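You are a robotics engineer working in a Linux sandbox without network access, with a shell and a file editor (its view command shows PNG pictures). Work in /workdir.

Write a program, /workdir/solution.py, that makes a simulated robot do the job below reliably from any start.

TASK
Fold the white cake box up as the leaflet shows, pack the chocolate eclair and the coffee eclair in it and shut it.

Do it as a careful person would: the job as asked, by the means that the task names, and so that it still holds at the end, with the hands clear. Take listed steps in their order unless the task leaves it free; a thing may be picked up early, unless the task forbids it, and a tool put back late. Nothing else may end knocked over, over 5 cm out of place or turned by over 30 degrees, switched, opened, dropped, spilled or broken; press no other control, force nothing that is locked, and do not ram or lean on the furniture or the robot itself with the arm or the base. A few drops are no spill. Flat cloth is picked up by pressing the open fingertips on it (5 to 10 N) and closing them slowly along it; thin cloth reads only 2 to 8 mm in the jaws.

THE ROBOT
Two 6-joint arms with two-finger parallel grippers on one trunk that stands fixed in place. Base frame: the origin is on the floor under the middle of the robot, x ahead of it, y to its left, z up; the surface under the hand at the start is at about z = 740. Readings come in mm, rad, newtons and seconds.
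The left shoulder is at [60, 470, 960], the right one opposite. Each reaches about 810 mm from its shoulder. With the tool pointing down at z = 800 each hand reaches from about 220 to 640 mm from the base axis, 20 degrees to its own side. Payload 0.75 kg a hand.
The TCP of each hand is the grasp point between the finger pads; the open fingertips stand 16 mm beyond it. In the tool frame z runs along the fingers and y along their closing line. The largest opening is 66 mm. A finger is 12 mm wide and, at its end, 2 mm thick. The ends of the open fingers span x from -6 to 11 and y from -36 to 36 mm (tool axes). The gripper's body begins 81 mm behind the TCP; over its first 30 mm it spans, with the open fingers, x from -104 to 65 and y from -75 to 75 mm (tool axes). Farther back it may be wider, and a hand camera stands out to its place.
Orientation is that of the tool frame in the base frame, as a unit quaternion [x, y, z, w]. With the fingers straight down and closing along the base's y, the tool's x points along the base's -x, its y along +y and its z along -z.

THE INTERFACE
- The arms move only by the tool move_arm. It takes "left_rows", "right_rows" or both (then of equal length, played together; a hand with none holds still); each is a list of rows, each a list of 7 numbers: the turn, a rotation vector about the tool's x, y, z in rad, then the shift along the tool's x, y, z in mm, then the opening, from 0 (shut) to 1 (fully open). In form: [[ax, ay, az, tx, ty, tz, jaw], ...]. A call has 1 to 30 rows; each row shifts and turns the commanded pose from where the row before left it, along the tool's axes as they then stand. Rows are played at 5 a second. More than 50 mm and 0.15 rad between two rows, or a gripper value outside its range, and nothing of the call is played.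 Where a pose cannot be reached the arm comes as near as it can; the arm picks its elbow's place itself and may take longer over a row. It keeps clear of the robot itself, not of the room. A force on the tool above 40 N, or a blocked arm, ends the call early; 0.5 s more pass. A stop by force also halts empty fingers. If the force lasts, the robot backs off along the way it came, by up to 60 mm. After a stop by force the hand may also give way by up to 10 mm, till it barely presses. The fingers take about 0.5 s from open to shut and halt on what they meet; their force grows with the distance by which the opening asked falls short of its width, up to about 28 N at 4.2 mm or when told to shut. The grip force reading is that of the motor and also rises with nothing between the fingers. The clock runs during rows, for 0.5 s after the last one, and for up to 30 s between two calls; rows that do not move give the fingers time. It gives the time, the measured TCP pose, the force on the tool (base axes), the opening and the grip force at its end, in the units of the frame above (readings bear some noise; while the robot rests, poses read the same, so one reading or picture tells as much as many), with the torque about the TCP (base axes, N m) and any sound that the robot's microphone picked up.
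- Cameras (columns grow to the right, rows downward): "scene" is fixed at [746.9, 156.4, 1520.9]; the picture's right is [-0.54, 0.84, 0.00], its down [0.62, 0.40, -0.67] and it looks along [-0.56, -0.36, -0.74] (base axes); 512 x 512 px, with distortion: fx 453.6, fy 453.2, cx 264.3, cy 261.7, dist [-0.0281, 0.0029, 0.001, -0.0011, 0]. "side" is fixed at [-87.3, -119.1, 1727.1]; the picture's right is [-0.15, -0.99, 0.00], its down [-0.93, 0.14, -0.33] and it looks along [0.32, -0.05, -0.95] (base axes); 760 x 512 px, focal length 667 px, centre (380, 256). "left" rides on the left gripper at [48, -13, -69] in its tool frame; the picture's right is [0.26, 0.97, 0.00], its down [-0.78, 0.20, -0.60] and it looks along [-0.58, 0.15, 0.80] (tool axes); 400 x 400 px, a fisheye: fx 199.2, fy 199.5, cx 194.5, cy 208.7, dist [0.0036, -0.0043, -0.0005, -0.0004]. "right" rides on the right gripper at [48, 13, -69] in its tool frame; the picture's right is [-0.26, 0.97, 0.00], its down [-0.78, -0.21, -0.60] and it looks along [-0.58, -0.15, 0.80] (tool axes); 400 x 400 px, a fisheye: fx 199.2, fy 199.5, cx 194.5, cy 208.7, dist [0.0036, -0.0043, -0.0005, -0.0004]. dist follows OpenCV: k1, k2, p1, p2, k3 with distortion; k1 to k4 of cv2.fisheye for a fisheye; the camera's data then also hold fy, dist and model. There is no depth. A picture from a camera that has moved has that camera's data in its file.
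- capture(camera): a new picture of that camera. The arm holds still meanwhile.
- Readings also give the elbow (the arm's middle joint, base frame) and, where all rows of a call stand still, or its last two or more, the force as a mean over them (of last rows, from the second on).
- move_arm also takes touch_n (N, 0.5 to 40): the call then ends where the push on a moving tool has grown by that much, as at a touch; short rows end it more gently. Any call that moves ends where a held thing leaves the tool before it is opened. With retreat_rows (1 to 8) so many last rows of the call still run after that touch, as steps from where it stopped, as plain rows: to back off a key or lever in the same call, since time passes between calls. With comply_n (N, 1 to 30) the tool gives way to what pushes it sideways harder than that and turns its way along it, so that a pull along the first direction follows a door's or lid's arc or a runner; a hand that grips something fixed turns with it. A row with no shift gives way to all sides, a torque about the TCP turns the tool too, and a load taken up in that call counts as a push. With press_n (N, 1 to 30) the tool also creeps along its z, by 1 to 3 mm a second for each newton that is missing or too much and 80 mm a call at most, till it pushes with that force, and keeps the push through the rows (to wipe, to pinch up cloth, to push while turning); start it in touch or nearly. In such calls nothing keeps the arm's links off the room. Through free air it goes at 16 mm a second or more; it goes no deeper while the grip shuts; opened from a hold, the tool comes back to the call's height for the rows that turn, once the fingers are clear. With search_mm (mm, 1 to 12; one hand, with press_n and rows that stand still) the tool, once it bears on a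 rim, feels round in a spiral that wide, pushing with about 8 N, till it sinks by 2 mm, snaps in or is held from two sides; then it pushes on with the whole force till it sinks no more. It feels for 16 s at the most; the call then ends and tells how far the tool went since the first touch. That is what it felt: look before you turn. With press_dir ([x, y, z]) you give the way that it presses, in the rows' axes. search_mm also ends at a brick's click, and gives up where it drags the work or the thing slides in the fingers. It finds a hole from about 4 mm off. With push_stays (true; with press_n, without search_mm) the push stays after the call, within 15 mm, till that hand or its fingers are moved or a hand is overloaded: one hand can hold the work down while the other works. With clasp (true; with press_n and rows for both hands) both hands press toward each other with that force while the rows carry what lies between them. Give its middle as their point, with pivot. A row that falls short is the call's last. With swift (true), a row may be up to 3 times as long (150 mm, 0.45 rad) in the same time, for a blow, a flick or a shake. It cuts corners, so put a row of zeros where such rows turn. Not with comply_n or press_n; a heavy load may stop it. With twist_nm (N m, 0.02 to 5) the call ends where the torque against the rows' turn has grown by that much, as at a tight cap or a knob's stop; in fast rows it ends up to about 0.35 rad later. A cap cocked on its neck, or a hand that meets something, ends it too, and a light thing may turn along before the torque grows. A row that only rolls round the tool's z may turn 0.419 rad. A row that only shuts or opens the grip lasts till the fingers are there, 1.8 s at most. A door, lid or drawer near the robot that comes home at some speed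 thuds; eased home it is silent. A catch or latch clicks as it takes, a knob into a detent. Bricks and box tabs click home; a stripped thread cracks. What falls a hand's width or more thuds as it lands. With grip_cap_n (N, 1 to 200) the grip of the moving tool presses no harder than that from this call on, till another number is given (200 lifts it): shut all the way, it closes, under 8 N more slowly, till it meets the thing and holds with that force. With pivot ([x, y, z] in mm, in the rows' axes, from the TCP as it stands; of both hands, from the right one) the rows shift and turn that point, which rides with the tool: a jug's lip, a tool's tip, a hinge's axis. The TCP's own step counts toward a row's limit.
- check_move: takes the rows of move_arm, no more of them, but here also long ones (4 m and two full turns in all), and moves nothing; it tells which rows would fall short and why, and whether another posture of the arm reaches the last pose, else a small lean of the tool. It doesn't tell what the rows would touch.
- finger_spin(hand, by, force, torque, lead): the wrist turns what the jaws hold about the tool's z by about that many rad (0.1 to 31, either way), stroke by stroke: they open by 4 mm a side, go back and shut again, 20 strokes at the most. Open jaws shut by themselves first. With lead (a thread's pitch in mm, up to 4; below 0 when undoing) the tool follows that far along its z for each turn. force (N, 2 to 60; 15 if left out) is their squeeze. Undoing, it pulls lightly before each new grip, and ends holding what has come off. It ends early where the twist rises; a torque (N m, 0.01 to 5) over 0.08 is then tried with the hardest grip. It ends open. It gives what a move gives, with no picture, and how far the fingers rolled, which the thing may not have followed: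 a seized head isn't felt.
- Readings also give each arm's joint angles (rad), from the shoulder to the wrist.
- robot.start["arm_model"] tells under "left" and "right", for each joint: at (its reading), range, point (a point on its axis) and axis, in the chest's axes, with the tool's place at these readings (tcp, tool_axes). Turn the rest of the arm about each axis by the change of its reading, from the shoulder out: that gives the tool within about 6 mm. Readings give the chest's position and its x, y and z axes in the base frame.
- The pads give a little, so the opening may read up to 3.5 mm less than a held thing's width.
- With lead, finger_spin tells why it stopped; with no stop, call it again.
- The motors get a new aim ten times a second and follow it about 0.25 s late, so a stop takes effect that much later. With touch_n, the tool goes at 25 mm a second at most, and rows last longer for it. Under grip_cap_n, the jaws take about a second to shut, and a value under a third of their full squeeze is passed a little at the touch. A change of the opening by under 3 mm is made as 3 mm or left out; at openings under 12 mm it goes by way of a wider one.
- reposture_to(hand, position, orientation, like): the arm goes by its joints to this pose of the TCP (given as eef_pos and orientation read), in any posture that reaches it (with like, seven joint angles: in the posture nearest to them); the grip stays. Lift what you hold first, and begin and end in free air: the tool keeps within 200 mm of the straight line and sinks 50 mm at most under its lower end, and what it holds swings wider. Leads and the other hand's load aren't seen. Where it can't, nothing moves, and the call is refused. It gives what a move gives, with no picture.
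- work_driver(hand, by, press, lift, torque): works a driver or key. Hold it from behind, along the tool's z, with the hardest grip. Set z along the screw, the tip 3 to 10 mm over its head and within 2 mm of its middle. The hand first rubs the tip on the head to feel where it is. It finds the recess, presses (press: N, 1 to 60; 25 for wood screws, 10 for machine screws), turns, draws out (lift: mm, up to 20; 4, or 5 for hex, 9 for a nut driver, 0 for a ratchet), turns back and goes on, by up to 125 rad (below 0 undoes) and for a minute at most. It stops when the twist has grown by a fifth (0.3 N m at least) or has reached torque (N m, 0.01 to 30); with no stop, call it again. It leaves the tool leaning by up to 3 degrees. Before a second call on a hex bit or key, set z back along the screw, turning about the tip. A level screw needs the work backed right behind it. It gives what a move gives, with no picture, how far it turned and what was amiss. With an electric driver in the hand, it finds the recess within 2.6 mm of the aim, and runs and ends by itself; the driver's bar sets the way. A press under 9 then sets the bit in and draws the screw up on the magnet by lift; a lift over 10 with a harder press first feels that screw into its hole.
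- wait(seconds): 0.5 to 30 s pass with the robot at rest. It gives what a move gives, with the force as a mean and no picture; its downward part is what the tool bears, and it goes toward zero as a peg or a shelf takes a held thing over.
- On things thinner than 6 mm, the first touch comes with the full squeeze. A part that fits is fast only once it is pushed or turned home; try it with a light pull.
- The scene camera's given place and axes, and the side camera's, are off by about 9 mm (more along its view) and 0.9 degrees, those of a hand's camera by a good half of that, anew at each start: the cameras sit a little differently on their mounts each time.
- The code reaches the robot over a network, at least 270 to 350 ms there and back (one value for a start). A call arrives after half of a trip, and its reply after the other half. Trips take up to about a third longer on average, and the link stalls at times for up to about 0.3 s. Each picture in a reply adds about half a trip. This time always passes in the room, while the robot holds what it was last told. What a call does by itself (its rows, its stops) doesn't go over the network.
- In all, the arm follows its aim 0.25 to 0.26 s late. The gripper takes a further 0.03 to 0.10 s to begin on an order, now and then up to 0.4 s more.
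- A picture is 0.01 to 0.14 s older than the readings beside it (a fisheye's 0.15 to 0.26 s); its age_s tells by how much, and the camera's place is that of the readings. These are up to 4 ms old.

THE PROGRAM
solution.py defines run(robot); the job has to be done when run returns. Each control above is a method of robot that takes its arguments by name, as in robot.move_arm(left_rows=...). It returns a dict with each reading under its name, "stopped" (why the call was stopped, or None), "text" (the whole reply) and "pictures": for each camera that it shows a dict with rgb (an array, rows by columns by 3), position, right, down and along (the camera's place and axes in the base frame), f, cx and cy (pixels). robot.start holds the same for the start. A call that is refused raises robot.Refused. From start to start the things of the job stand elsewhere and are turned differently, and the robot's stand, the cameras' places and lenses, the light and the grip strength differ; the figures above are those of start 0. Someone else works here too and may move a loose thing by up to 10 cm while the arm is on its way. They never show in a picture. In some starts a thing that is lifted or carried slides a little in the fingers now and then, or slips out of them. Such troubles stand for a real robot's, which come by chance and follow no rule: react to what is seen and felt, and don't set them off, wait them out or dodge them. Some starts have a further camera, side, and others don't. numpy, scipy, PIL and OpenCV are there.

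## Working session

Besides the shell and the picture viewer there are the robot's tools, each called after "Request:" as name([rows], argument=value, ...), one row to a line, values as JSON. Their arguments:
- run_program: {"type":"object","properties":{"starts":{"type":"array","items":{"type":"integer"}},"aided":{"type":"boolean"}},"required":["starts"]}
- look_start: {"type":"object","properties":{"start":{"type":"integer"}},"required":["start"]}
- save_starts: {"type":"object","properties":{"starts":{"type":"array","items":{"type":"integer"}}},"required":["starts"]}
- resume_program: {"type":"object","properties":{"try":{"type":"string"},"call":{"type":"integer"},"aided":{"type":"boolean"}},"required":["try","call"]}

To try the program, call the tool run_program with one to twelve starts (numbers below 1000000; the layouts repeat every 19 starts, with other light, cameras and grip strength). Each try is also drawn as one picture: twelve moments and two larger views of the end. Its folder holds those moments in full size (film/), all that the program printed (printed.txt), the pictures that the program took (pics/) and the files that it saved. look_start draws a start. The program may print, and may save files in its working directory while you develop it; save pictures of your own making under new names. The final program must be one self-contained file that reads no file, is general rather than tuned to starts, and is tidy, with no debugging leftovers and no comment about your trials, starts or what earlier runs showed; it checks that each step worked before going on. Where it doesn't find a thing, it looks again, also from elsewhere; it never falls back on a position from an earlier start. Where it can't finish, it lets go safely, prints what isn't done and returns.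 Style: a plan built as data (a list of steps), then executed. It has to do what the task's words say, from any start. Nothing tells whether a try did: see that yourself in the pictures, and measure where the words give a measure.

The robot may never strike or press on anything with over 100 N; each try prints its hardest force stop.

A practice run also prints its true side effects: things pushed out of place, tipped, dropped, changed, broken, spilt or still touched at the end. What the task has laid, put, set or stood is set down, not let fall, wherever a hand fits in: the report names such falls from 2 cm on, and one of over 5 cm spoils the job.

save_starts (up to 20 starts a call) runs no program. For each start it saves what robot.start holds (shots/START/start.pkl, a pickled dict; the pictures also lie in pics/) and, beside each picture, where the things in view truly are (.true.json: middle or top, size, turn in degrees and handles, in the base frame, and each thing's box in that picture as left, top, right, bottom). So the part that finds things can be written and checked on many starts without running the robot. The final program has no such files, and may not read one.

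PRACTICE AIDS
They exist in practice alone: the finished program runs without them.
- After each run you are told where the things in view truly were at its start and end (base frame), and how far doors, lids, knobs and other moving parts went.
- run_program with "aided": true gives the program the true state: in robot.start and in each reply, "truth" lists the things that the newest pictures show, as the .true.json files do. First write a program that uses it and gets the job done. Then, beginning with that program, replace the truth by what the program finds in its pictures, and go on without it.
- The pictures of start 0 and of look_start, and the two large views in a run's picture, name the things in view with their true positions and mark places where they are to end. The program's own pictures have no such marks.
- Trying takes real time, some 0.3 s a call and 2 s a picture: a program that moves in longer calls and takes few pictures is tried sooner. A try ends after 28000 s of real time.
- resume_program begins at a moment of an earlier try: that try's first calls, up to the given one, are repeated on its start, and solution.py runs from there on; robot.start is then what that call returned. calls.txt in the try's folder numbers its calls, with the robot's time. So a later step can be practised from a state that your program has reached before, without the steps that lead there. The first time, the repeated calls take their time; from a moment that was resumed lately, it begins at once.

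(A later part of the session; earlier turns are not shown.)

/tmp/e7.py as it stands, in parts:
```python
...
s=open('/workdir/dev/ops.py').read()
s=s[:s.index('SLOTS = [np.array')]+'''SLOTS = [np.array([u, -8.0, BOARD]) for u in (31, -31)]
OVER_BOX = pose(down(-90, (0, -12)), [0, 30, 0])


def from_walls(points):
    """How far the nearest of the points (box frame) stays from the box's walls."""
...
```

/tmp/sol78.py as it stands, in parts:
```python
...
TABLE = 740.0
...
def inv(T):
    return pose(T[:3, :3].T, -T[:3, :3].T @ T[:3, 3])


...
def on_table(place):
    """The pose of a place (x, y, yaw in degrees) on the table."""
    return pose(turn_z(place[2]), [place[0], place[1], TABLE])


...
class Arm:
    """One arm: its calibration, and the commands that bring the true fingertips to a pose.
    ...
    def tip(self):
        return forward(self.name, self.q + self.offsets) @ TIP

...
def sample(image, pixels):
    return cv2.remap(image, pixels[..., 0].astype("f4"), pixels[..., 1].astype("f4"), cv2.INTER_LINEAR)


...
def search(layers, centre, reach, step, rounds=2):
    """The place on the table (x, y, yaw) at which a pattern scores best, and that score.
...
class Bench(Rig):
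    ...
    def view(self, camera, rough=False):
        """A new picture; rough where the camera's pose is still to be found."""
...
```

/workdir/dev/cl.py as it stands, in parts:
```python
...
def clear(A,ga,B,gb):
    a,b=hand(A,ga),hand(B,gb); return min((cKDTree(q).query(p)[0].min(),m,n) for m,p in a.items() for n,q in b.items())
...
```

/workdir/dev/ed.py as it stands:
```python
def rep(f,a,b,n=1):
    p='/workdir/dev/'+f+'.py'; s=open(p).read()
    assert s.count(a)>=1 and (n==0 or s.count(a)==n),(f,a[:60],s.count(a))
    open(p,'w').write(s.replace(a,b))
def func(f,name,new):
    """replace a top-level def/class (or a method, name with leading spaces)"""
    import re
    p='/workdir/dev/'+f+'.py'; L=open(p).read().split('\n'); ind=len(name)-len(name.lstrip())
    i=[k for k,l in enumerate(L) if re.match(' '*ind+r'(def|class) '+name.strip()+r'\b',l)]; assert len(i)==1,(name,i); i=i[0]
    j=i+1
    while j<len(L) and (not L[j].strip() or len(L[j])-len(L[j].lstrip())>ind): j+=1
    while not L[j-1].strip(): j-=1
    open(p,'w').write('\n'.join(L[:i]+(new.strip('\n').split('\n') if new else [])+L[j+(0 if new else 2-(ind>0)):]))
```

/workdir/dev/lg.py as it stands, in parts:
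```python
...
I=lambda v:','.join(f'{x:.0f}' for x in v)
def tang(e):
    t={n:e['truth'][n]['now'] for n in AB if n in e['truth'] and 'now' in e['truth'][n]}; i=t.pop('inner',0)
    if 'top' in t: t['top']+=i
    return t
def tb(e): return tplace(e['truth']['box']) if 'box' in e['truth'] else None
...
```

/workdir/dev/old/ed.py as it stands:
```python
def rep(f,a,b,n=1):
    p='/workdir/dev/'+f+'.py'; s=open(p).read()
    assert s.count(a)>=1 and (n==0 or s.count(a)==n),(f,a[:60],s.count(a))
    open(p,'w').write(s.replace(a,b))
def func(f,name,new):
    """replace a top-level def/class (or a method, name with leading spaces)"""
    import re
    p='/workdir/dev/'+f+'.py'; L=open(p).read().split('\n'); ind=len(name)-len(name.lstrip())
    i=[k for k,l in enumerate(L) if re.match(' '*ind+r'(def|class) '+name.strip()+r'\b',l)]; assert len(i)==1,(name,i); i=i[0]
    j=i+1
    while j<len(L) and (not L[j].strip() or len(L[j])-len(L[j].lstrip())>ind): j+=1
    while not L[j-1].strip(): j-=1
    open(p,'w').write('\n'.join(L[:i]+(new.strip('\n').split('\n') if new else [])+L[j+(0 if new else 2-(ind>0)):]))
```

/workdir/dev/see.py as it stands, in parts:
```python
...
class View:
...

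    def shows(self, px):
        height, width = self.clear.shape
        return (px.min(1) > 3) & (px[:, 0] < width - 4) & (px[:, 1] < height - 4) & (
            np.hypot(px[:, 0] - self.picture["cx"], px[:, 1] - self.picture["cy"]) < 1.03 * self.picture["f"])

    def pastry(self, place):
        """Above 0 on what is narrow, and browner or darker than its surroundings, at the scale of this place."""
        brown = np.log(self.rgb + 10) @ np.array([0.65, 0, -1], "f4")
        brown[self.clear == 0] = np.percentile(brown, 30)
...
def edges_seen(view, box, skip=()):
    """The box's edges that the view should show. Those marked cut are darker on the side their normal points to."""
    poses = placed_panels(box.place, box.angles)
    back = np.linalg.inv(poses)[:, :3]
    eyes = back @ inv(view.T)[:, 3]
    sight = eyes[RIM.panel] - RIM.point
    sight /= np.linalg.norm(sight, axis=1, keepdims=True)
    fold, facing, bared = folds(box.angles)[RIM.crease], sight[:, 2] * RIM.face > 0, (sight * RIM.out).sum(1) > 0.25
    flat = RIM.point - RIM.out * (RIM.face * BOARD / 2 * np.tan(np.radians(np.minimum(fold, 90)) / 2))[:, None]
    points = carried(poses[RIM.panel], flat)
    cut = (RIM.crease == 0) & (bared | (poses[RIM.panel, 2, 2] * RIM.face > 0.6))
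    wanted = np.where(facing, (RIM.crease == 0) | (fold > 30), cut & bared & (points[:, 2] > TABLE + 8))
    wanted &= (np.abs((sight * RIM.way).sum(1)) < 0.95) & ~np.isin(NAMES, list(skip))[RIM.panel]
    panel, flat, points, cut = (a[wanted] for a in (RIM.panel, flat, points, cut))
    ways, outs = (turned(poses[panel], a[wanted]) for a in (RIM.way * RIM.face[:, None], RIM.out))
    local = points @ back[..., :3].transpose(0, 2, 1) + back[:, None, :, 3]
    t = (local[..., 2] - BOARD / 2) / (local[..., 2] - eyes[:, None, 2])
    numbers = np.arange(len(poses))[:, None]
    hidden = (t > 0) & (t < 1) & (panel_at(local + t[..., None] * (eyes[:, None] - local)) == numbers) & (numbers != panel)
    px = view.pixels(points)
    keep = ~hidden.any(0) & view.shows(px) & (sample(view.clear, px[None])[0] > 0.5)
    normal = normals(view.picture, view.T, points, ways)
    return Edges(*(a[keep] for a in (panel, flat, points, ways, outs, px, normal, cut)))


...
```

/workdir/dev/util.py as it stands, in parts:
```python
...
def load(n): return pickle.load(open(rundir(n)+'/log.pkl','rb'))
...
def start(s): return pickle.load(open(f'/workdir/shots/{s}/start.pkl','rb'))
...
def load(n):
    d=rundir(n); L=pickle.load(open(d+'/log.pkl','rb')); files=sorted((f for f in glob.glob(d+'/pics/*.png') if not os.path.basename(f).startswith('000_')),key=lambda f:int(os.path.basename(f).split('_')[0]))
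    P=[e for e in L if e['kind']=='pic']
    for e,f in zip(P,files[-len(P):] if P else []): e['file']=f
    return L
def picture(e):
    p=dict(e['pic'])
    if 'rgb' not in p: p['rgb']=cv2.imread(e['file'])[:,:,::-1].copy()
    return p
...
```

```bash
cd /workdir/dev && cat lg.py | head -50; python lg.py 78.135 s 3 15 | cut -c1-220
```

```text
# lg.py RUN[.start] [a b]  : attempts, or all calls from a to b ;  lg.py RUN all -> one line per start
exec(open('/workdir/dev/util.py').read())
AB={'far side':'fs','near side':'ns','far front ear':'ffe','near front ear':'nfe','far back ear':'fbe','near back ear':'nbe','far wing':'fw','near wing':'nw','front':'fr','top':'top','inner':'in','back':'bk','lid':'lid','flap':'fl'}
I=lambda v:','.join(f'{x:.0f}' for x in v)
def tang(e):
    t={n:e['truth'][n]['now'] for n in AB if n in e['truth'] and 'now' in e['truth'][n]}; i=t.pop('inner',0)
    if 'top' in t: t['top']+=i
    return t
def tb(e): return tplace(e['truth']['box']) if 'box' in e['truth'] else None
def diffs(e,lim=4):
    t=tang(e); return ' '.join(f"{AB[n]}:{e['box']['angles'][n]:.0f}/{t[n]:.0f}" for n in t if abs(e['box']['angles'][n]-t[n])>lim)
def attempts(L,lo=0,hi=99):
    said={};dB=None;line='';worst=0;step=0
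    for e in L:
        if e['kind']=='attempt':
            step=e['step'];line=f"[{e['n']}] {e['t']:.0f}s {e['step']}.{e['attempt']} {e['words'][:26]}";worst=0;stops=0
        if e['kind']=='move' and e['r'].get('stopped') and line: stops+=1
        if e['kind']=='observe' and e['ok'] and tb(e) is not None:
            if dB is None: dB=on_table(e['box']['place'])@inv(on_table(tb(e)))
            d=e['box']['place']-place_of(dB@on_table(tb(e))); worst=max(worst,np.hypot(d[0],d[1])+abs(d[2])*1.5)
        if e['kind'] in('blocked','acted'):
            t=tang(e) or (e['box']['angles'] if e['box'] else {}); ch=' '.join(f'{AB[n]}={v:.0f}' for n,v in t.items() if abs(v-said.get(n,0))>=2); said.update({n:v for n,v in t.items() if abs(v-said.get(n,0))>=2})
            if lo<=step<=hi: print(line,'|',ch,'|',I(e['box']['place']) if e['box'] else '',f'e{worst:.0f}' if worst>3 else '',f's{stops}' if stops else '',diffs(e) if e['box'] else '', e.get('why','')[:70] or ('OK' if e['done'] else ''))
        if e['kind']=='refused' and lo<=step<=hi: print('   refused',e['n'],e['why'][:150])
def calls(L,a,b):
    said={};dB=np.eye(4);first=True;last=None
    st=[e for e in L if e['kind']=='attempt']
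    if st and 'dB' in pickle.loads(st[-1]['state'])['mark']: dB=pickle.loads(st[-1]['state'])['mark']['dB']; first=False
    for e in L:
        if e['kind']=='observe' and e['ok'] and first and tb(e) is not None: dB=on_table(e['box']['place'])@inv(on_table(tb(e))); first=False
        t=tang(e); ch=' '.join(f'{AB[n]}={v:.0f}' for n,v in t.items() if abs(v-said.get(n,0))>=1.5); said.update({n:v for n,v in t.items() if abs(v-said.get(n,0))>=1.5})
        if not a<=e['n']<=b: last=e if e['kind']=='move' else last; continue
        if e['kind']=='move':
            B=dB@on_table(tb(e)) if tb(e) is not None else on_table(e['box']['place']); out=''
            for h in HANDS:
                A=Arm(h);A.__dict__.update(e['arms'][h])
                if A.aim[2,3]<TABLE+200 and (last is None or np.abs(last['arms'][h]['q']-A.q).max()>0.003 or abs(last['arms'][h]['width']-A.width)>.5):
                    out+=f" {h[0]} {I((inv(B)@A.tip())[:3,3])} e{I(B[:3,:3].T@(A.tip()-A.aim)[:3,3])} w{A.width:.0f} F{I(B[:3,:3].T@e['r'][h+'_wrist_force'])}"
            fn=[s for s in e['stack'] if s.split(':')[0] not in('call','play','go','move','trace','bear','wait','travel','rise','follow','<listcomp>')][0]
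            P=place_of(B); mv=I(P) if last is None or tb(e) is None or np.abs(tb(e)-tb(last)).max()>=1 else ''
            tl=e['truth'].get('box',{}).get('tilt')
            print(f"{e['n']} {fn}{out} {ch} {mv}",f't{tl}' if tl else '',('STOP '+e['r']['stopped'][10:60]) if e['r'].get('stopped') else '',*re.findall('heard:.*|out of reach',e['r'].get('text','')))
            last=e
        elif e['kind']=='observe': print(f"{e['n']} OBS",e['hands'],e.get('agree'),'' if e['ok'] else 'FAILED',I(e['box']['place']-place_of(dB@on_table(tb(e)))) if tb(e) is not None else I(e['box']['place']),diffs(e,3))
        elif e['kind']!='pic': print(e['n'],e['kind'],e.get('words',''),e.get('why',''))
if __name__=='__main__':
    a=sys.argv
    if len(a)>2 and a[2]=='all':
        for d in sorted(glob.glob(f'/workdir/runs/{int(a[1]):03d}_*')):
            print('==',d[-12:]); attempts(pickle.load(open(d+'/log.pkl','rb')),*map(int,a[3:]))
[312] 634s 3.0 fold the far back ear in | fs=79 fbe=79 | 379,-176,-0   nfe:0/-13 nbe:0/-13 OK
[330] 678s 4.0 fold the near back ear in | ns=115 nbe=3 | 379,-174,-0  s4 ns:87/115 nfe:0/-13 nbe:74/3 stopped in row 5 (right hand): the force on the tool passed its limit 
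[363] 741s 4.1 fold the near back ear in | ns=88 nbe=-4 | 377,-176,0   nfe:0/-13 nbe:81/-4 OK
[407] 835s 5.0 fold the far front ear in | fs=83 ffe=74 | 369,-164,3 e3  nfe:0/-13 nbe:84/-4 OK
[427] 884s 6.0 fold the near front ear in | ns=84 nfe=76 | 370,-164,3   nbe:82/-4 OK
[449] 937s 7.0 lift the inner wall's edge | top=18 | 371,-170,3   nbe:82/-4 
[473] 989s 7.1 lift the inner wall's edge | top=30 | 370,-182,4   nbe:82/-4 
[488] 1020s 7.2 lift the inner wall's edge | top=45 | 369,-191,4   nbe:82/-4 
[503] 1053s 7.3 lift the inner wall's edge | top=68 | 369,-202,4   nbe:82/-4 OK
[539] 1128s 8.0 lift the front wall off th | fs=80 fr=21 | 360,-127,-9   nbe:82/-4 OK
[559] 1173s 9.0 roll the inner wall into i | fs=89 ns=89 ffe=90 nfe=90 fr=89 top=179 | 358,-140,-8 e5  nbe:82/-4 OK
[635] 1332s 10.0 stand the lid's far wing u | fw=14 | 356,-140,-8   nbe:81/-4 
[659] 1379s 10.1 stand the lid's far wing u | fw=31 | 355,-139,-8   nbe:80/-4 
[673] 1413s 10.2 stand the lid's far wing u | fw=44 | 354,-139,-8   nbe:80/-4 
[687] 1446s 10.3 stand the lid's far wing u | fw=67 | 351,-139,-9   nbe:79/-4 
[700] 1480s 10.4 stand the lid's far wing u | fw=98 | 347,-138,-10   nbe:79/-4 OK
[732] 1545s 11.0 stand the lid's near wing  | nw=18 | 417,-177,6   nbe:78/-4 
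[753] 1583s 11.1 stand the lid's near wing  | nw=34 | 417,-176,7   nbe:78/-4 
[767] 1612s 11.2 stand the lid's near wing  | nw=57 | 419,-175,7   nbe:79/-4 
[781] 1641s 11.3 stand the lid's near wing  | nw=65 | 420,-175,8   nbe:79/-4 
[794] 1672s 11.4 stand the lid's near wing  | fw=87 nw=96 | 428,-174,9   nbe:79/-4 OK
[809] 1707s 12.0 stand the lid's flap up | fl=20 | 426,-169,10   nbe:79/-4 
[831] 1746s 12.1 stand the lid's flap up | fl=36 | 427,-168,10   nbe:79/-4 
[845] 1775s 12.2 stand the lid's flap up | fl=63 | 429,-167,10   nbe:79/-4 OK
[886] 1855s 13.0 set the back ears square | fbe=94 | 338,-93,6   nbe:89/-4 OK
[908] 1904s 14.0 lift the lid off the table | nbe=-7 bk=12 lid=5 | 339,-92,6   nbe:86/-7 OK
[926] 1946s 15.0 raise the back wall | nbe=-20 bk=43 lid=10 | 339,-92,6   nbe:86/-20 OK
```

```bash
cd /workdir/dev && python lg.py 78.135 270 392 | cut -c1-190; cat ob.py
```

```text
270 bend_flat:1459 r -65,1,10 e1,0,-2 w64 F2,2,24    
271 bend_flat:1460 r -64,1,13 e-1,0,-0 w64 F-9,-8,24 ns=83   
272 bend_flat:1461 r -47,2,14 e-4,1,3 w23 F-2,-1,4 ns=143 nfe=-17 nbe=-17 428,-176,-2  STOP  row 25 (right hand): the held thing left the tool
273 bend_flat:1461 r -48,2,10 e-5,1,0 w23 F-9,-7,32 ns=146 nfe=-24 nbe=-24   
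274 bend_flat:1462 r -47,2,10 e-5,1,-0 w23 F-6,-6,32 nfe=-29 nbe=-29   
275 bend_flat:1463 r -50,2,12 e2,1,-5 w28 F2,2,3 ns=136 nfe=-13 nbe=-13   STOP  row 2 (right hand): the force on the tool passed 
276 bend_flat:1463 r -57,2,17 e-4,1,0 w45 F7,6,16 ns=110 429,-176,-2  
277 bend_flat:1466 r -74,-1,75 e-1,-1,-4 w66 F12,11,-4 ns=88 436,-176,-3  
278 inspect:1100 r -74,-2,111 e-1,-2,-4 w66 F0,0,-7    
279 anchor:492    
280 inspect:1100 r -98,-1,115 e-1,0,0 w66 F9,11,-3    
283 OBS ('right',) [(429, 533)]  1,1,-0 nfe:0/-13 nbe:0/-13
283 acted  
284 anchor:492    
285 park:1138    
286 inspect:1100 r 85,-3,115 e1,-4,-0 w30 F-17,-13,-1    
289 OBS ('right',) [(397, 562)]  1,0,0 nfe:0/-13 nbe:0/-13
290 carry:1237 r 86,-2,72 e3,-3,2 w30 F3,2,4    
291 carry:1238 r 86,-2,30 e3,-2,2 w30 F2,3,5    
292 settle:561 r 84,-1,28 e1,-2,-0 w30 F3,2,4    
293 settle:561 r 82,-1,25 e-1,-2,-3 w30 F-0,-1,2    
294 carry:1240 r 83,-2,24 e-4,-1,-4 w2 F-15,-12,3 fs=89 432,-176,-2  
295 carry:1241 r 83,-2,26 e-2,1,-2 w2 F15,12,-6  379,-176,0  
296 settle:561 r 83,-2,27 e-2,1,-1 w2 F15,12,-7   t1 
297 settle:561   t1 
298 carry:1244 r 84,-3,29 e-0,1,1 w30 F14,12,-6 fs=83   
299 inspect:1100 r 84,-4,114 e-1,0,-1 w30 F0,-1,-7    
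300 inspect:1100 r 84,-2,117 e1,-0,2 w30 F8,8,-4    
303 OBS ('right',) [(407, 560)]  1,1,-0 nfe:0/-13 nbe:0/-13
304 park:1138    
305 inspect:1100 l 45,135,153 e-1,-1,2 w53 F-10,12,-0    
306 inspect:1100 l -2,61,114 e-3,-0,-1 w50 F-9,13,2    
309 OBS ('left',) [(419, 519)]  -0,1,-0 nfe:0/-13 nbe:0/-13
310 hold:1150 l -1,61,14 e-1,-0,1 w50 F-8,12,5    
311 hold:1151 l 0,58,9 e1,-3,6 w50 F-1,2,4  380,-176,0  
312 hold:1153 l 0,58,7 e1,-2,4 w50 F1,2,25    
312 attempt fold the far back ear in 
313 inspect:1100 r 75,-128,114 e-2,-2,-1 w14 F-10,-4,1    
316 OBS ('right',) [(358, 488)]  0,1,-0 nfe:0/-13 nbe:0/-13
317 fold_ear:1522 r 85,-128,86 e-3,-1,-1 w14 F-11,-4,2    
318 fold_ear:1523 r 87,-127,59 e-0,0,1 w14 F2,2,5    
319 fold_ear:1525 r 81,-128,18 e0,-1,1 w14 F3,1,5    
320 fold_ear:1526 r 39,-82,18 e-0,-3,-0 w14 F-11,-6,2 fbe=86   
321 fold_ear:1526 r 55,-50,18 e-1,-2,-0 w14 F-12,-7,3 fs=80 fbe=132   
322 fold_ear:1527 r 56,-48,17 e-0,-1,-1 w14 F-8,-4,2 fbe=134 380,-177,0  
323 fold_ear:1528 r 40,-89,18 e0,1,0 w14 F11,6,-5 fbe=79   
324 fold_ear:1529 r 38,-90,75 e-2,-0,-1 w14 F-1,0,-8    
325 inspect:1100 r 38,-91,113 e-2,-1,-2 w14 F-2,-1,-8    
326 inspect:1100 r 38,-78,115 e-2,-1,-0 w14 F-7,-4,1    
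329 OBS ('right',) [(389, 495)]  -1,1,-0 nfe:0/-13 nbe:0/-13
329 acted  
330 act:2093    
330 attempt fold the near back ear in 
331 inspect:1100 r -79,-125,115 e-0,1,-0 w14 F9,5,-3    
334 OBS ('right',) [(376, 481)]  -0,3,-0 nfe:0/-13 nbe:0/-13
335 fold_ear:1522 r -84,-124,88 e0,1,1 w14 F2,-0,6    
336 fold_ear:1523 r -85,-124,58 e-0,1,-0 w14 F3,1,5    
337 fold_ear:1525 l 0,59,8 e1,-3,5 w50 F-5,10,2 r -77,-124,46 e5,0,29 w14 F-3,-2,4 ns=92 nbe=-7   STOP  row 6 (right hand): the force on the tool passed 
338 fold_ear:1525 l 0,58,7 e1,-4,4 w50 F-6,9,2 r -61,-125,45 e21,-0,28 w14 F8,3,-2 ns=104 nbe=1   STOP  row 5 (right hand): the force on the tool passed 
339 fold_ear:1525 l 1,58,8 e2,-3,5 w50 F-7,9,2 r -54,-126,43 e28,-1,26 w14 F3,-1,-1 ns=113   STOP  row 5 (right hand): the force on the tool passed 
340 fold_ear:1525 l 1,59,6 e2,-3,3 w50 F-6,9,3 r -51,-125,41 e31,-1,24 w14 F2,-0,1 ns=115 nbe=3   STOP  row 5 (right hand): the force on the tool passed 
340 blocked  stopped in row 5 (right hand): the force on the tool passed its limit at 40 N (the readings are from after the stop); the commanded pose is now the measured one
341 back_off:1162 l 6,59,7 e2,0,1 w62 F4,-3,0 r -49,-124,41 e-1,1,0 w10 F-1,-1,1 ns=88 nbe=-4 377,-177,0  
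342 back_off:1163 l -1,88,40 e-1,1,-7 w66 F11,-15,-9  377,-176,0  
343 park:1138 l 1,88,109 e1,1,-6 w66 F3,-5,-6    
344 anchor:492 l 1,87,110 e0,-1,1 w66 F6,-8,-1    
345 park:1138    
346 park:1138    
347 back_off:1162 r -51,-125,41 e-2,1,-0 w22 F-1,-2,1    
348 back_off:1163 r -59,-136,86 e-4,-0,-4 w66 F-2,-0,-9    
349 park:1138 r -59,-136,113 e-4,0,-2 w66 F-0,1,-9    
350 anchor:492 r -58,-135,114 e1,1,1 w66 F3,2,-2    
351 park:1138    
355 OBS ('left', 'right') [(439, 577)]  -4,3,0 nfe:0/-13 nbe:53/-4
356 inspect:1100 l 41,143,153 e-1,0,0 w51 F-10,11,1    
357 inspect:1100 l -6,62,117 e-2,-1,2 w51 F-5,7,3    
360 OBS ('left',) [(421, 553)]  -1,1,0 nfe:0/-13 nbe:54/-4
361 hold:1150 l -2,62,14 e-1,1,1 w51 F-9,12,6    
362 hold:1151 l -1,62,8 e0,-1,5 w51 F-7,10,6  377,-177,0  
363 hold:1153 l -1,62,6 e-0,-1,3 w51 F0,2,26    
363 attempt fold the near back ear in 
364 inspect:1100 l -0,63,6 e1,-0,3 w51 F-1,5,26 r -79,-125,116 e-1,-0,1 w14 F2,-1,5  377,-178,0  
367 OBS ('right',) [(372, 494)]  0,2,0 nfe:0/-13 nbe:54/-4
368 fold_ear:1522 r -49,-109,89 e-2,-1,1 w14 F-8,-4,2    
369 fold_ear:1523 r -48,-108,60 e-0,-0,1 w14 F3,1,5    
370 fold_ear:1525 r -49,-107,18 e-2,-1,-0 w14 F-4,-4,5  378,-178,0  
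371 fold_ear:1526 r -57,-47,17 e-0,-0,-1 w14 F5,4,-4    
372 fold_ear:1527    
373 fold_ear:1528 r -39,-89,18 e1,1,0 w14 F9,7,-8    
374 fold_ear:1529 r -42,-91,75 e-2,-1,-1 w14 F-1,-0,-9    
375 inspect:1100 r -43,-90,114 e-3,0,-1 w14 F-0,0,-8    
376 inspect:1100 r -41,-77,115 e-2,-1,-0 w14 F-8,-4,0    
379 OBS ('right',) [(407, 529)]  -0,1,0 nfe:0/-13 nbe:81/-4
379 acted  
380 park:1135 l -1,61,8 e1,-2,5 w51 F-7,11,7    
381 park:1138 l -3,64,114 e-1,1,-1 w51 F2,-4,-7    
382 park:1138 r -41,-76,115 e-1,0,0 w14 F-5,-4,-0    
383 park:1138    
384 inspect:1100 r 81,0,116 e-1,-1,1 w29 F-13,-11,-0    
387 OBS ('right',) [(430, 591)]  0,1,0 nfe:0/-13 nbe:81/-4
388 carry:1237 r 83,2,74 e0,1,4 w29 F2,1,4    
389 carry:1238 r 83,2,31 e0,1,3 w29 F2,3,5    
390 settle:561 r 82,1,28 e-0,-0,0 w29 F2,3,4    
391 carry:1240 r 83,-1,27 e-2,1,-1 w2 F-0,2,6 fs=88 376,-177,1  
392 carry:1241 r 82,0,27 e0,-3,-1 w2 F-13,-11,4 fs=90 370,-169,3  
# ob.py KEY:call ... : the pictures of the observation that ends at that call, with the believed box
exec(open('/workdir/dev/h.py').read())
ims=[]
for a in sys.argv[1:]:
    key,n=a.split(':'); L=load(key)
    i=[k for k,e in enumerate(L) if e['n']==int(n) and e['kind'] in('observe','eclair')]
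    if L[i[0]]['kind']=='eclair':
        p=[x for x in L[:i[0]] if x['kind']=='pic'][-1]; v=mkview(p); im=cv2.resize(picture(p)['rgb'][:,:,::-1].copy(),None,fx=2,fy=2); m=cv2.resize(v.clear,None,fx=2,fy=2)<.5; im[m,0]=np.minimum(255,im[m,0].astype(int)+70)
        cv2.polylines(im,[(v.pixels(apply(on_table(L[i[0]]['found'][0]),[(-5,-40,27),(5,-40,27),(5,40,27),(-5,40,27)]))*2).astype('i4')],True,(0,255,0)); ims.append(im); continue
    e=L[i[0]]; ps=[x for x in L[:i[0]] if x['kind']=='pic'][-(len(e['hands'])+len([x for x in L[:i[0]] if x['kind']=='pic'][-1]['fixed'])):]
    vs=[mkview(p) for p in ps]; b=mkbox(e['box']); c=b.supposing({}); c.doubts=dict.fromkeys(c.doubts,0); fit_box(vs,c,(4,2),play=(.1,.1,.1))
    ims+=[draw(v,b,800) for v in vs if support(v,b)[1]>5]; print(a,[(p['cam'],support(v,b).round()) for p,v in zip(ps,vs)])
sheet(ims,min(4,len(ims)),400)
```

```bash
cd /workdir/dev && cat > ro2.py <<'EOF'
# ro2.py RUN [starts]: the end of every roll attempt: left hand and top/inner angles at the pinch and at each press
exec(open('/workdir/dev/lg.py').read().split("if __name__")[0])
for d in sorted(glob.glob(f'/workdir/runs/{int(sys.argv[1]):03d}_*'),key=lambda d:int(re.search(r'start(\d+)',d).group(1))):
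    if len(sys.argv)>2 and d.split('start')[1] not in sys.argv[2:]: continue
    L=pickle.load(open(d+'/log.pkl','rb')); step=-1; out=''
    st=[e for e in L if e['kind']=='attempt']; dB=pickle.loads(st[-1]['state'])['mark']['dB']
    for e in L:
        if e['kind']=='attempt':
            step=e['step']
            if step==9: out=f"{d.split('start')[1]}@{e['n']} "; n=0; prev=''
        if step!=9: continue
        if e['kind']=='move':
            fn=[s.split(':')[0] for s in e['stack']]; A=Arm('left');A.__dict__.update(e['arms']['left']); R=Arm('right');R.__dict__.update(e['arms']['right']); B=dB@on_table(tb(e)); T=inv(B)@A.tip(); t=e['truth']
            ang=f"{t['front']['now']:.0f}/{t['top']['now']:.0f}/{t['inner']['now']:.0f}"
            if 'roll_over' in fn and A.gap<=18 and 'press_roll' not in fn and 'inspect' not in fn and (A.aim[2,3]<TABLE+40) and not A.push.any() and R.aim[2,3]<TABLE+20 and R.push.any():
                out+=f" [{T[1,3]:.0f},{T[2,3]:.0f} w{A.width:.0f} {ang}]"+('S' if e['r'].get('stopped') else '')
            if 'press_roll' in fn and 'settle' not in fn and 'bear' not in fn and R.aim[2,3]>TABLE+66 and R.aim[2,3]<TABLE+70: out+=f" ({ang} w{A.width:.0f})"
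            if 'press_roll' in fn and 'bear' in fn and R.push.any(): P=inv(B)@R.tip(); out+=f" P{I(P[:3,3])}:{ang}"
            out+='*'*sum(h.count('click') for h in re.findall('heard:.*',e['r'].get('text','')))
        if e['kind'] in('acted','blocked'): print(out,'=>',f"{tang(e)['front']:.0f}/{tang(e)['top']:.0f}",e.get('why','')[:50])
EOF
python ro2.py 78 | cut -c1-520
```

```text
132@490  [69,49 w37 92/32/66]S [74,50 w26 92/24/79] [74,49 w27 91/32/75]S [80,48 w14 91/37/101] [82,41 w12 90/50/114] (90/61/119 w9) P60,82,54:90/75/105 (90/77/103 w9) P58,80,51:90/83/98** (90/82/97 w66) P-2,78,52:90/87/93 => 89/179 
133@551  [78,21 w19 89/58/104] [82,14 w9 90/62/118]S [82,14 w9 90/62/118] [83,19 w9 90/60/120] (90/61/119 w9) P61,78,50:90/83/98** (90/82/97 w66) P-1,77,50:90/88/92 => 89/179 
134@576  [80,19 w20 89/96/64] [81,21 w19 89/96/64] [81,22 w19 89/94/66] (89/90/72 w18) P59,84,50:89/89/74 (89/85/79 w17) P59,83,50:89/84/81 (89/82/85 w16) P60,90,53:89/81/86 (89/79/89 w15) P61,83,51:89/78/90 (90/73/98 w13) P60,86,52:89/72/101 => 51/113 
134@672  [82,21 w17 89/70/96]S [84,17 w17 89/74/95] [83,17 w14 89/74/97] [85,18 w10 90/70/107] (90/70/109 w10) P60,82,50:90/94/86** (89/93/86 w66) P-2,82,51:90/93/86 => 89/179 
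135@559  [78,28 w20 90/25/126] [82,17 w12 90/52/122] [84,8 w9 90/60/120] (90/61/119 w9) P61,83,54:90/70/110 (90/71/109 w9) P63,81,52:90/77/104 (90/77/103 w9) P62,86,53:90/80/100** (90/79/100 w66) P1,81,52:90/86/94 => 89/179 
136@574  [78,21 w21 90/98/60] [78,22 w19 89/97/61] [78,24 w19 89/96/64] (89/91/71 w18) P60,84,52:89/89/73 (89/86/78 w17) P61,82,52:89/84/82 (90/76/92 w15) P62,87,54:89/76/93 (90/72/100 w13) P60,81,52:89/72/100 (90/70/105 w11) P61,84,54:90/70/105 (90/70/107 w66) P1,83,52:90/71/106 (90/70/106 w66) P45,82,53:90/71/105 (90/70/106 w66) P-45,82,52:90/71/105 => 90/176 
136@687  (90/70/105 w66) P-1,80,52:89/71/103 (89/71/103 w66) P45,80,52:89/72/101 (89/72/102 w66) P-43,82,52:89/74/99 => 89/172 
136@735  [80,20 w18 89/72/95]S [80,19 w18 89/73/94] [81,18 w14 89/74/98] [83,20 w10 90/70/108] (90/80/100 w9)** P61,83,51:90/95/86 (89/93/86 w66) P-1,80,50:90/95/86 => 89/179 
137@611  [82,20 w18 89/70/95]S [82,20 w18 89/70/95] [85,19 w12 90/70/105] [86,19 w9 90/70/110] (90/70/110 w9) P62,81,48:90/89/92** (89/89/90 w66) P-1,80,47:90/89/90 => 89/179 
138@553  [69,43 w35 90/83/21]S [78,32 w19 90/98/54]S => 90/152 stopped in row 6 (left hand): the held thing left 
138@613  [77,21 w20 89/97/62] [77,23 w19 89/96/63] [78,24 w19 89/94/66] (89/87/77 w17) P59,79,52:89/85/80 (89/80/86 w16) P60,79,52:89/80/88** (90/81/99 w9) P59,81,52:90/95/86 (89/93/86 w66) P-2,82,51:90/93/86 => 89/179 
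139@539  [69,50 w36 92/45/49]S [72,50 w26 92/36/66] [72,50 w29 91/44/57]S [81,27 w12 89/72/101] [81,26 w11 90/70/104] (90/72/108 w9) P59,82,50:90/87/94** (89/87/92 w66) P-1,81,50:90/89/90 => 89/179 
140@547  [77,22 w20 89/97/62] [77,23 w19 89/97/62] [77,25 w18 89/96/64] (89/91/70 w18) P59,80,51:89/90/73 (89/87/77 w17) P59,76,49:89/85/79 (89/83/83 w16) P62,83,53:89/82/85 (89/80/88 w15) P58,76,50:89/78/90 (89/76/93 w14) P60,82,53:89/75/95 (89/72/102 w66) P-0,79,54:89/73/99 (89/73/99 w66) P46,80,53:89/75/96 (89/75/96 w66) P-45,80,52:89/77/93 => 89/169 
140@666  [78,18 w17 89/78/88]S [78,19 w17 89/78/88] [79,19 w14 89/74/97] [81,21 w10 90/70/108] (90/70/109 w10) P62,82,52:90/95/86** (89/93/86 w66) P0,80,52:90/93/86 => 89/179 
141@523  => 90/131 stopped in row 6 (left hand): the held thing left 
141@565  [75,30 w23 90/26/119] [78,29 w16 90/34/124]S [80,28 w12 90/45/123] [82,23 w9 90/58/120] (90/61/119 w9) P59,80,53:90/84/97** (89/83/96 w66) P-1,81,53:90/87/93 => 89/179 
142@563  [81,16 w18 89/57/108]S [81,17 w19 89/56/108] [84,17 w12 90/56/119] [85,17 w8 90/59/120]S [85,16 w8 90/60/120] (90/60/119 w8) P61,82,53:90/62/118 (90/62/118 w8) P62,79,52:90/64/116 (90/64/116 w8) P63,85,55:90/66/114 (90/66/114 w8) P62,76,50:90/69/111 (90/69/111 w8) P62,83,53:90/70/110 => 52/110 
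142@683  [80,20 w18 89/56/108]S [80,19 w19 89/56/108] [83,17 w14 90/60/112]S [83,16 w11 90/60/117] [84,16 w8 90/60/119] (90/61/118 w8) P60,80,53:90/64/116 (90/64/115 w8) P60,79,52:90/67/113 (90/68/112 w8) P62,85,53:90/71/109 (90/71/109 w8) P60,79,51:90/73/107 (90/73/107 w8) P63,82,52:90/76/104 (90/74/105 w66) P2,82,51:90/87/94** => 89/179 
143@534  [74,26 w30 87/51/92]S [79,27 w18 89/55/104] [81,27 w12 90/58/114] [83,26 w9 90/60/119] (90/61/118 w9) P59,80,50:90/86/94** (89/86/93 w66) P-1,82,51:90/87/93 => 89/179 
```

```bash
cd /workdir/dev && cat ds.py ev.py | head -70; sed -n 40,70p util.py; du -sh /workdir/ds /workdir/runs; df -h /workdir | tail -1
```

```text
# ds.py RUN... : adds the observes of these runs to /workdir/ds/RUN_start.pkl (prior, true box, picture entries)
exec(open('/workdir/dev/util.py').read())
SHORT = {'left side':'far side','right side':'near side','left front ear':'far front ear','right front ear':'near front ear','left back ear':'far back ear','right back ear':'near back ear','left lid wing':'far wing','right lid wing':'near wing','front wall':'front','wall top':'top','inner wall':'inner','back wall':'back','lid flap':'flap','white cake box':'box'}
C={}
for d in glob.glob('/workdir/runs/071_*'):
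    t=[e for e in pickle.load(open(d+'/log.pkl','rb')) if e['kind']=='observe'][0]['truth']
    if 'flap' in t and 'inner' in t:
        d=np.array(t['inner']['centre'])-t['flap']['centre']; B=on_table([*t['box']['centre'][:2],np.degrees(np.arctan2(d[1],d[0]))-90])
        for n in PANELS:
            if n in t: C.setdefault(n,[]).append(apply(inv(B),t[n]['centre']))
C={n:np.r_[np.mean(v,0)[:2],1.5] for n,v in C.items()}; C['base']=np.array([0,0,1.5])
def true_box(tr,angles):
    b=Box(tplace(tr['box']))
    for n in b.angles: b.angles[n]=float(tr.get(n,{}).get('now',angles[n]))
    if 'top' in tr: b.angles['top']+=float(tr.get('inner',{}).get('now',0))
    P=panel_poses(b.angles); ns=[n for n in PANELS if n in tr]; m=np.array([apply(P[n],C[n]) for n in ns]+[C['base']]); g=np.array([tr[n]['centre'] for n in ns]+[tr['box']['centre']])
    x=b.place; ok=np.linalg.norm(apply(on_table(x),m)-g,axis=1)<5
    x0=x.copy()
    x,_=solve(lambda x:np.r_[(apply(on_table(x),m)-g)[ok,:2].ravel(),(x-x0)*[.1,.1,.5]],x,[.01]*3,2); b.place=x
    b.stale=[n for n,o in zip(ns,ok) if not o]; b.tilt=tr['box'].get('tilt',0)
    return b
if __name__=='__main__':
  pass
  os.makedirs('/workdir/ds',exist_ok=True)
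  for r in sys.argv[1:]:
    for d in sorted(glob.glob(f'/workdir/runs/{int(r):03d}_*')):
        key=f"{int(r)}.{d.split('start')[1]}"; L=load(key); out=[]; dB=None; step=0
        st=[e for e in L if e['kind']=='attempt']
        if st and st[0]['step']>0: dB=pickle.loads(st[0]['state'])['mark']['dB']
        for i,e in enumerate(L):
            if e['kind']=='attempt': step=e['step']
            if e['kind']=='observe' and 'box' in e['truth']:
                k=len(e['hands'])+len(L[i-1].get('fixed',{})); ps=L[i-k:i]
                t=true_box(e['truth'],e['box']['angles'])
                if dB is None: dB=on_table(e['box']['place'])@inv(on_table(t.place))
                t.place=place_of(dB@on_table(t.place))
                fn=[s.split(':')[0] for s in ps[0]['stack'] if s.split(':')[0] not in ('call','view','observe','<listcomp>','inspect')][0]
                out.append(dict(key=key,n=e['n'],step=step,fn=fn,prior=e['prior'],true=t.__dict__,ps=[{k:p[k] for k in ('cam','pic','file','arms','fixed','leaflet','tray')} for p in ps],got=e['box'],ok=e['ok']))
        pickle.dump(out,open(f'/workdir/ds/{key}.pkl','wb')); print(key,len(out),sum(bool(o['true']['stale']) for o in out),end=' | ')
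# ev.py NAME [noside] [watched] [par=val...] [keys=a,b]: evaluates the tracker on the data set
import os; os.environ['OMP_NUM_THREADS']='1'; os.environ['OPENBLAS_NUM_THREADS']='1'
exec(open('/workdir/dev/h.py').read()); cv2.setNumThreads(1)
from multiprocessing import Pool
opt=dict(a.split('=') for a in sys.argv[2:] if '=' in a)
keys=opt.pop('keys').split(',') if 'keys' in opt else KEYS
cams=('left','right','scene') if 'noside' in sys.argv else None
def work(key):
    out=[]
    for i,o in enumerate(ds(key)):
        if cams and not any(p['cam'] in cams for p in o['ps']): continue
        if 'watched' in sys.argv and max(o['prior']['doubts'].values())<8: continue
        t=nbox(o['true']); b,ag,dt,vs,w=run_one(o,cams); d,da=errs(b,t)
        out.append(dict(key=key,i=i,fn=o['fn'],d=d,da=da,w=w,ag=ag,dt=dt,b=b.angles,t=t.angles,stale=t.stale,tilt=t.tilt,prior=o['prior']))
    return out
def report(R,lim=6):
    for key in sorted({r['key'] for r in R}):
        rs=[r for r in R if r['key']==key]; m=np.median([r['d'] for r in rs],0)
        for r in rs: r['e']=np.hypot(*(r['d']-m)[:2])+1.5*abs((r['d']-m)[2])
    e=np.array([r['e'] for r in R]); print('place',np.percentile(e,[50,90,99,100]),'cpu',np.mean([r['dt'] for r in R]).round(2),'agree',np.percentile([r['ag'][0]/max(1,r['ag'][1]) for r in R],[0,1,5,50]).round(2)*100)
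    for n in AB:
        x=np.array([r['da'][n] for r in R if n in r['w'] and n not in r['stale']])
        if len(x): print(f'{AB[n]} n{len(x)} m{np.median(x):.1f} p90={np.percentile(abs(x),90):.1f} >{lim}:{(abs(x)>lim).sum()}',end=' | ')
    print()
    for r in R:
        bad=[f"{AB[n]}:{r['b'][n]:.0f}/{r['t'][n]:.0f}"+('?' if n in r['stale'] else '') for n in r['w'] if abs(r['da'][n])>lim]
        if bad or r['e']>4: print(r['key'],r['i'],r['fn'][:9],f"e{r['e']:.0f}",r['ag'],*bad,end=' ; ')
if __name__=='__main__':
    with Pool(2) as p: R=sum(p.map(work,keys,1),[])
    pickle.dump(R,open(f'/tmp/ev_{sys.argv[1]}.pkl','wb')); report(R)
    return L
def picture(e):
    p=dict(e['pic'])
    if 'rgb' not in p: p['rgb']=cv2.imread(e['file'])[:,:,::-1].copy()
    return p
def mkview(e,doubt=None):
    class B(Bench):
        def __init__(s): pass
        def call(s,c,camera): return {'pictures':{camera:picture(e)}}
    b=B(); b.arms={h:Arm(h) for h in HANDS}
    for h in HANDS: b.arms[h].__dict__.update(e['arms'][h])
    b.fixed,b.leaflet,b.tray=e['fixed'],e['leaflet'],e['tray']
    return b.view(e['cam'],bool(doubt))
def mkbox(d):
    b=Box(np.zeros(3)); b.__dict__.update(deepcopy(d)); return b
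def observes(L):
    """(entry, picture entries, true box) for each observe"""
    out=[];dB=None
    for i,e in enumerate(L):
        if e['kind']=='observe':
            k=len(e['hands'])+len(L[i-1].get('fixed',{})); ps=L[i-k:i]; t=None
            if 'box' in e['truth']:
                P=on_table(tplace(e['truth']['box']))
                if dB is None: dB=on_table(e['box']['place'])@inv(P)
                t=Box(place_of(dB@P))
                for n in t.angles: t.angles[n]=float(e['truth'].get(n,{}).get('now',e['box']['angles'][n]))
            out.append((e,ps,t))
    return out
def wire(v,box,im,S,col):
    for p in box.polygons(PANELS)[1::2]:
        cv2.polylines(im,[(((v.pixels(p)+.5)*S-.5)*8).round().astype('i4')],True,col,1,cv2.LINE_AA,3)
15M	/workdir/ds
6.1G	/workdir/runs
/dev/vda        252G  7.7G   74G  10% /
```

```bash
cd /workdir/dev && grep -n "shows(" *.py | grep -v "^old" | cut -c1-140; cat > /tmp/e3.py <<'EOF'
exec(open('/workdir/dev/ed.py').read())
func('see','    shows','''
    def shows(self, px):
        """Which pixels lie well within the picture, where nothing else is known to be."""
        column, row = np.clip(np.round(px), 0, np.array(self.clear.shape[::-1]) - 1).astype(int).T
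        inside = np.all((px > 3) & (px < np.array(self.clear.shape[::-1]) - 4), 1)
        central = np.hypot(*(px - [self.picture["cx"], self.picture["cy"]]).T) < 1.03 * self.picture["f"]
        return inside & central & (self.clear[row, column] > 0.5)
''')
rep('see','''view.shows(px) & (sample(view.clear, px[None])[0] > 0.5)''','''view.shows(px)''')
EOF
python /tmp/e3.py; cat > /tmp/b.py <<'EOF'
import pickle,numpy as np
R=pickle.load(open('/tmp/ps.pkl','rb')); np.set_printoptions(precision=2,suppress=True,linewidth=200)
for n in sorted({r[4] for r in R}):
    g=np.array([r[8] for r in R if r[4]==n and abs(r[5]-r[6])<5 and r[8][1]>6]); b=[r for r in R if r[4]==n and abs(r[5]-r[6])>12 and not r[7]]
    print(n,len(g),'wanted',np.percentile(g[:,1],[5,50]),'ratio',np.percentile(g[:,0]/g[:,1],[0,1,5,50]),'| bad',len(b),' '.join(f"{r[0][3:]}@{r[2]}:{r[5]:.0f}/{r[6]:.0f}({r[8][0]:.0f}/{r[8][1]:.0f})" for r in b[:14]))
EOF
time python ps.py 78 && python /tmp/b.py
```

```text
see.py:65:    def shows(self, px):
see.py:157:    keep = ~hidden.any(0) & view.shows(px) & (sample(view.clear, px[None])[0] > 0.5)
t1.py:50:    keep = ~hidden.any(0) & view.shows(px) & (slant > 0.3) & (sample(view.clear, px[None])[0] > 0.5)
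util.py:72:    px=v.pixels(box.rim()); px=px[v.shows(px)]; c=(px.min(0)+px.max(0))/2; h=max(px.max(0)-px.min(0))/2+15
back 115 wanted [10.9  29.22] ratio [0.46 0.48 0.54 0.69] | bad 0 
far back ear 737 wanted [10.49 35.6 ] ratio [0.45 0.51 0.56 0.69] | bad 0 
far front ear 393 wanted [ 6.37 12.29] ratio [0.3  0.43 0.54 0.73] | bad 0 
far side 1026 wanted [20.23 68.78] ratio [0.43 0.56 0.66 0.8 ] | bad 1 139@159:87/73(42/79)
far wing 381 wanted [26.84 67.49] ratio [0.5  0.55 0.65 0.84] | bad 0 
flap 223 wanted [20.96 71.9 ] ratio [0.39 0.39 0.44 0.7 ] | bad 0 
front 297 wanted [ 6.93 41.65] ratio [0.53 0.57 0.63 0.84] | bad 0 
lid 108 wanted [27.72 67.84] ratio [0.56 0.66 0.78 0.91] | bad 0 
near back ear 660 wanted [10.5  30.33] ratio [0.38 0.43 0.55 0.69] | bad 69 135@283:0/-13(13/30) 135@289:0/-13(10/27) 135@303:0/-13(13/30) 135@309:0/-13(22/48) 135@316:0/-13(24/51) 135@329:0/-13(24/42) 135@334:0/-13(21/43) 135@355:53/-4(9/49) 135@360:54/-4(8/53) 135@367:54/-4(5/37) 135@379:81/-4(7/34) 135@387:81/-4(3/36) 135@399:83/-4(4/35) 135@404:85/-4(6/43)
near front ear 291 wanted [ 6.39 24.58] ratio [0.25 0.5  0.57 0.74] | bad 17 135@283:0/-13(18/40) 135@289:0/-13(19/40) 135@303:0/-13(19/40) 135@309:0/-13(8/16) 135@316:0/-13(11/26) 135@329:0/-13(11/26) 135@334:0/-13(7/17) 135@355:0/-13(7/16) 135@360:0/-13(8/16) 135@367:0/-13(6/16) 135@379:0/-13(14/32) 135@387:0/-13(21/42) 135@399:0/-13(20/39) 135@404:0/-13(20/46)
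near side 901 wanted [21.12 72.4 ] ratio [0.16 0.32 0.43 0.65] | bad 1 133@234:20/33(18/59)
near wing 295 wanted [20.61 62.39] ratio [0.37 0.39 0.5  0.75] | bad 0 
top 618 wanted [21.6  72.65] ratio [0.3  0.39 0.51 0.86] | bad 4 135@597:168/180(82/99) 135@606:167/180(82/101) 136@765:166/178(49/59) 139@569:167/180(27/33)
real	2m3.077s
user	3m53.515s
sys	0m1.453s
```

```bash
cd /workdir/dev && python ob.py 78.139:159 78.133:234 && python lg.py 78.139 140 176 | cut -c1-170
```

```text
78.139:159 [('right', array([55., 72.])), ('scene', array([46., 59.])), ('side', array([106., 146.]))]
78.133:234 [('right', array([ 87., 131.])), ('scene', array([134., 171.])), ('side', array([132., 168.]))]
140 bend_flat:1456 r 81,-1,22 e-0,-0,2 w66 F1,2,4    
141 settle:561 r 80,-0,21 e-0,0,0 w66 F-0,-0,5    
142 bend_flat:1458 r 73,-0,12 e2,0,0 w66 F1,2,5  297,-39,-14  
143 bend_flat:1459 r 74,-1,9 e1,-1,-2 w65 F2,5,25  296,-39,-14  
144 bend_flat:1460 r 71,-1,12 e1,-1,-2 w61 F2,8,12 fs=77   
145 bend_flat:1461 r 61,-2,10 e10,-3,-0 w23 F2,9,-1 fs=127 295,-40,-14  STOP  row 26 (right hand): the held thing left the tool
146 bend_flat:1461 r 73,-4,8 e11,-5,-2 w20 F5,-3,13 fs=113 284,-39,-13  
147 bend_flat:1462 r 73,-3,8 e10,-5,-2 w20 F4,-1,14  283,-39,-13  
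148 bend_flat:1463 r 84,-3,16 e12,-5,-1 w45 F3,-2,13 fs=80   
149 bend_flat:1466 r 95,-4,73 e-2,-3,-5 w66 F-0,2,-8 fs=73 272,-35,-12  
150 inspect:1100 r 95,-3,110 e-2,-2,-5 w66 F1,2,-7    
151 anchor:492 r 95,-4,110 e0,-1,0 w66 F1,2,-1    
152 inspect:1100 r 122,-4,116 e1,-1,1 w66 F-7,-14,-1    
155 OBS ('right',) [(207, 274)]  8,-3,1 fs:84/73
156 inspect:1100 r 98,-0,115 e-2,-1,-0 w66 F8,18,-3    
159 OBS ('right',) [(207, 278)]  -1,-1,1 fs:87/73
159 acted  
160 anchor:492    
161 park:1138    
162 carry:1237 r 81,-1,71 e-0,-1,1 w30 F1,0,5    
163 carry:1238 r 97,-0,29 e-0,-1,1 w30 F1,2,3 fs=56 256,-36,-10  
164 settle:561 r 97,-1,27 e-1,-2,-1 w30 F-2,-6,3    
165 settle:561 r 97,1,25 e0,0,-3 w30 F3,5,2    
166 carry:1240 r 100,0,26 e-1,1,-2 w10 F0,0,4 fs=60 252,-36,-9  
167 carry:1241 r 83,1,31 e1,5,3 w2 F-12,-7,4 fs=90 390,-171,-1  
168 settle:561 r 82,1,30 e1,5,2 w2 F3,4,8  391,-171,-1  
169 settle:561 r 82,2,30 e0,5,2 w2 F3,4,8    
170 carry:1244 r 87,-8,28 e4,-5,0 w30 F-3,-3,4 fs=73 390,-172,-1  
171 inspect:1100 r 85,-9,110 e2,-7,-5 w30 F3,1,-7    
172 inspect:1100 r 83,3,115 e-1,-0,0 w30 F-8,-7,0    
175 OBS ('right',) [(408, 450)]  1,0,-0 
176 act:2093    
176 attempt stand the near side wall up 
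```

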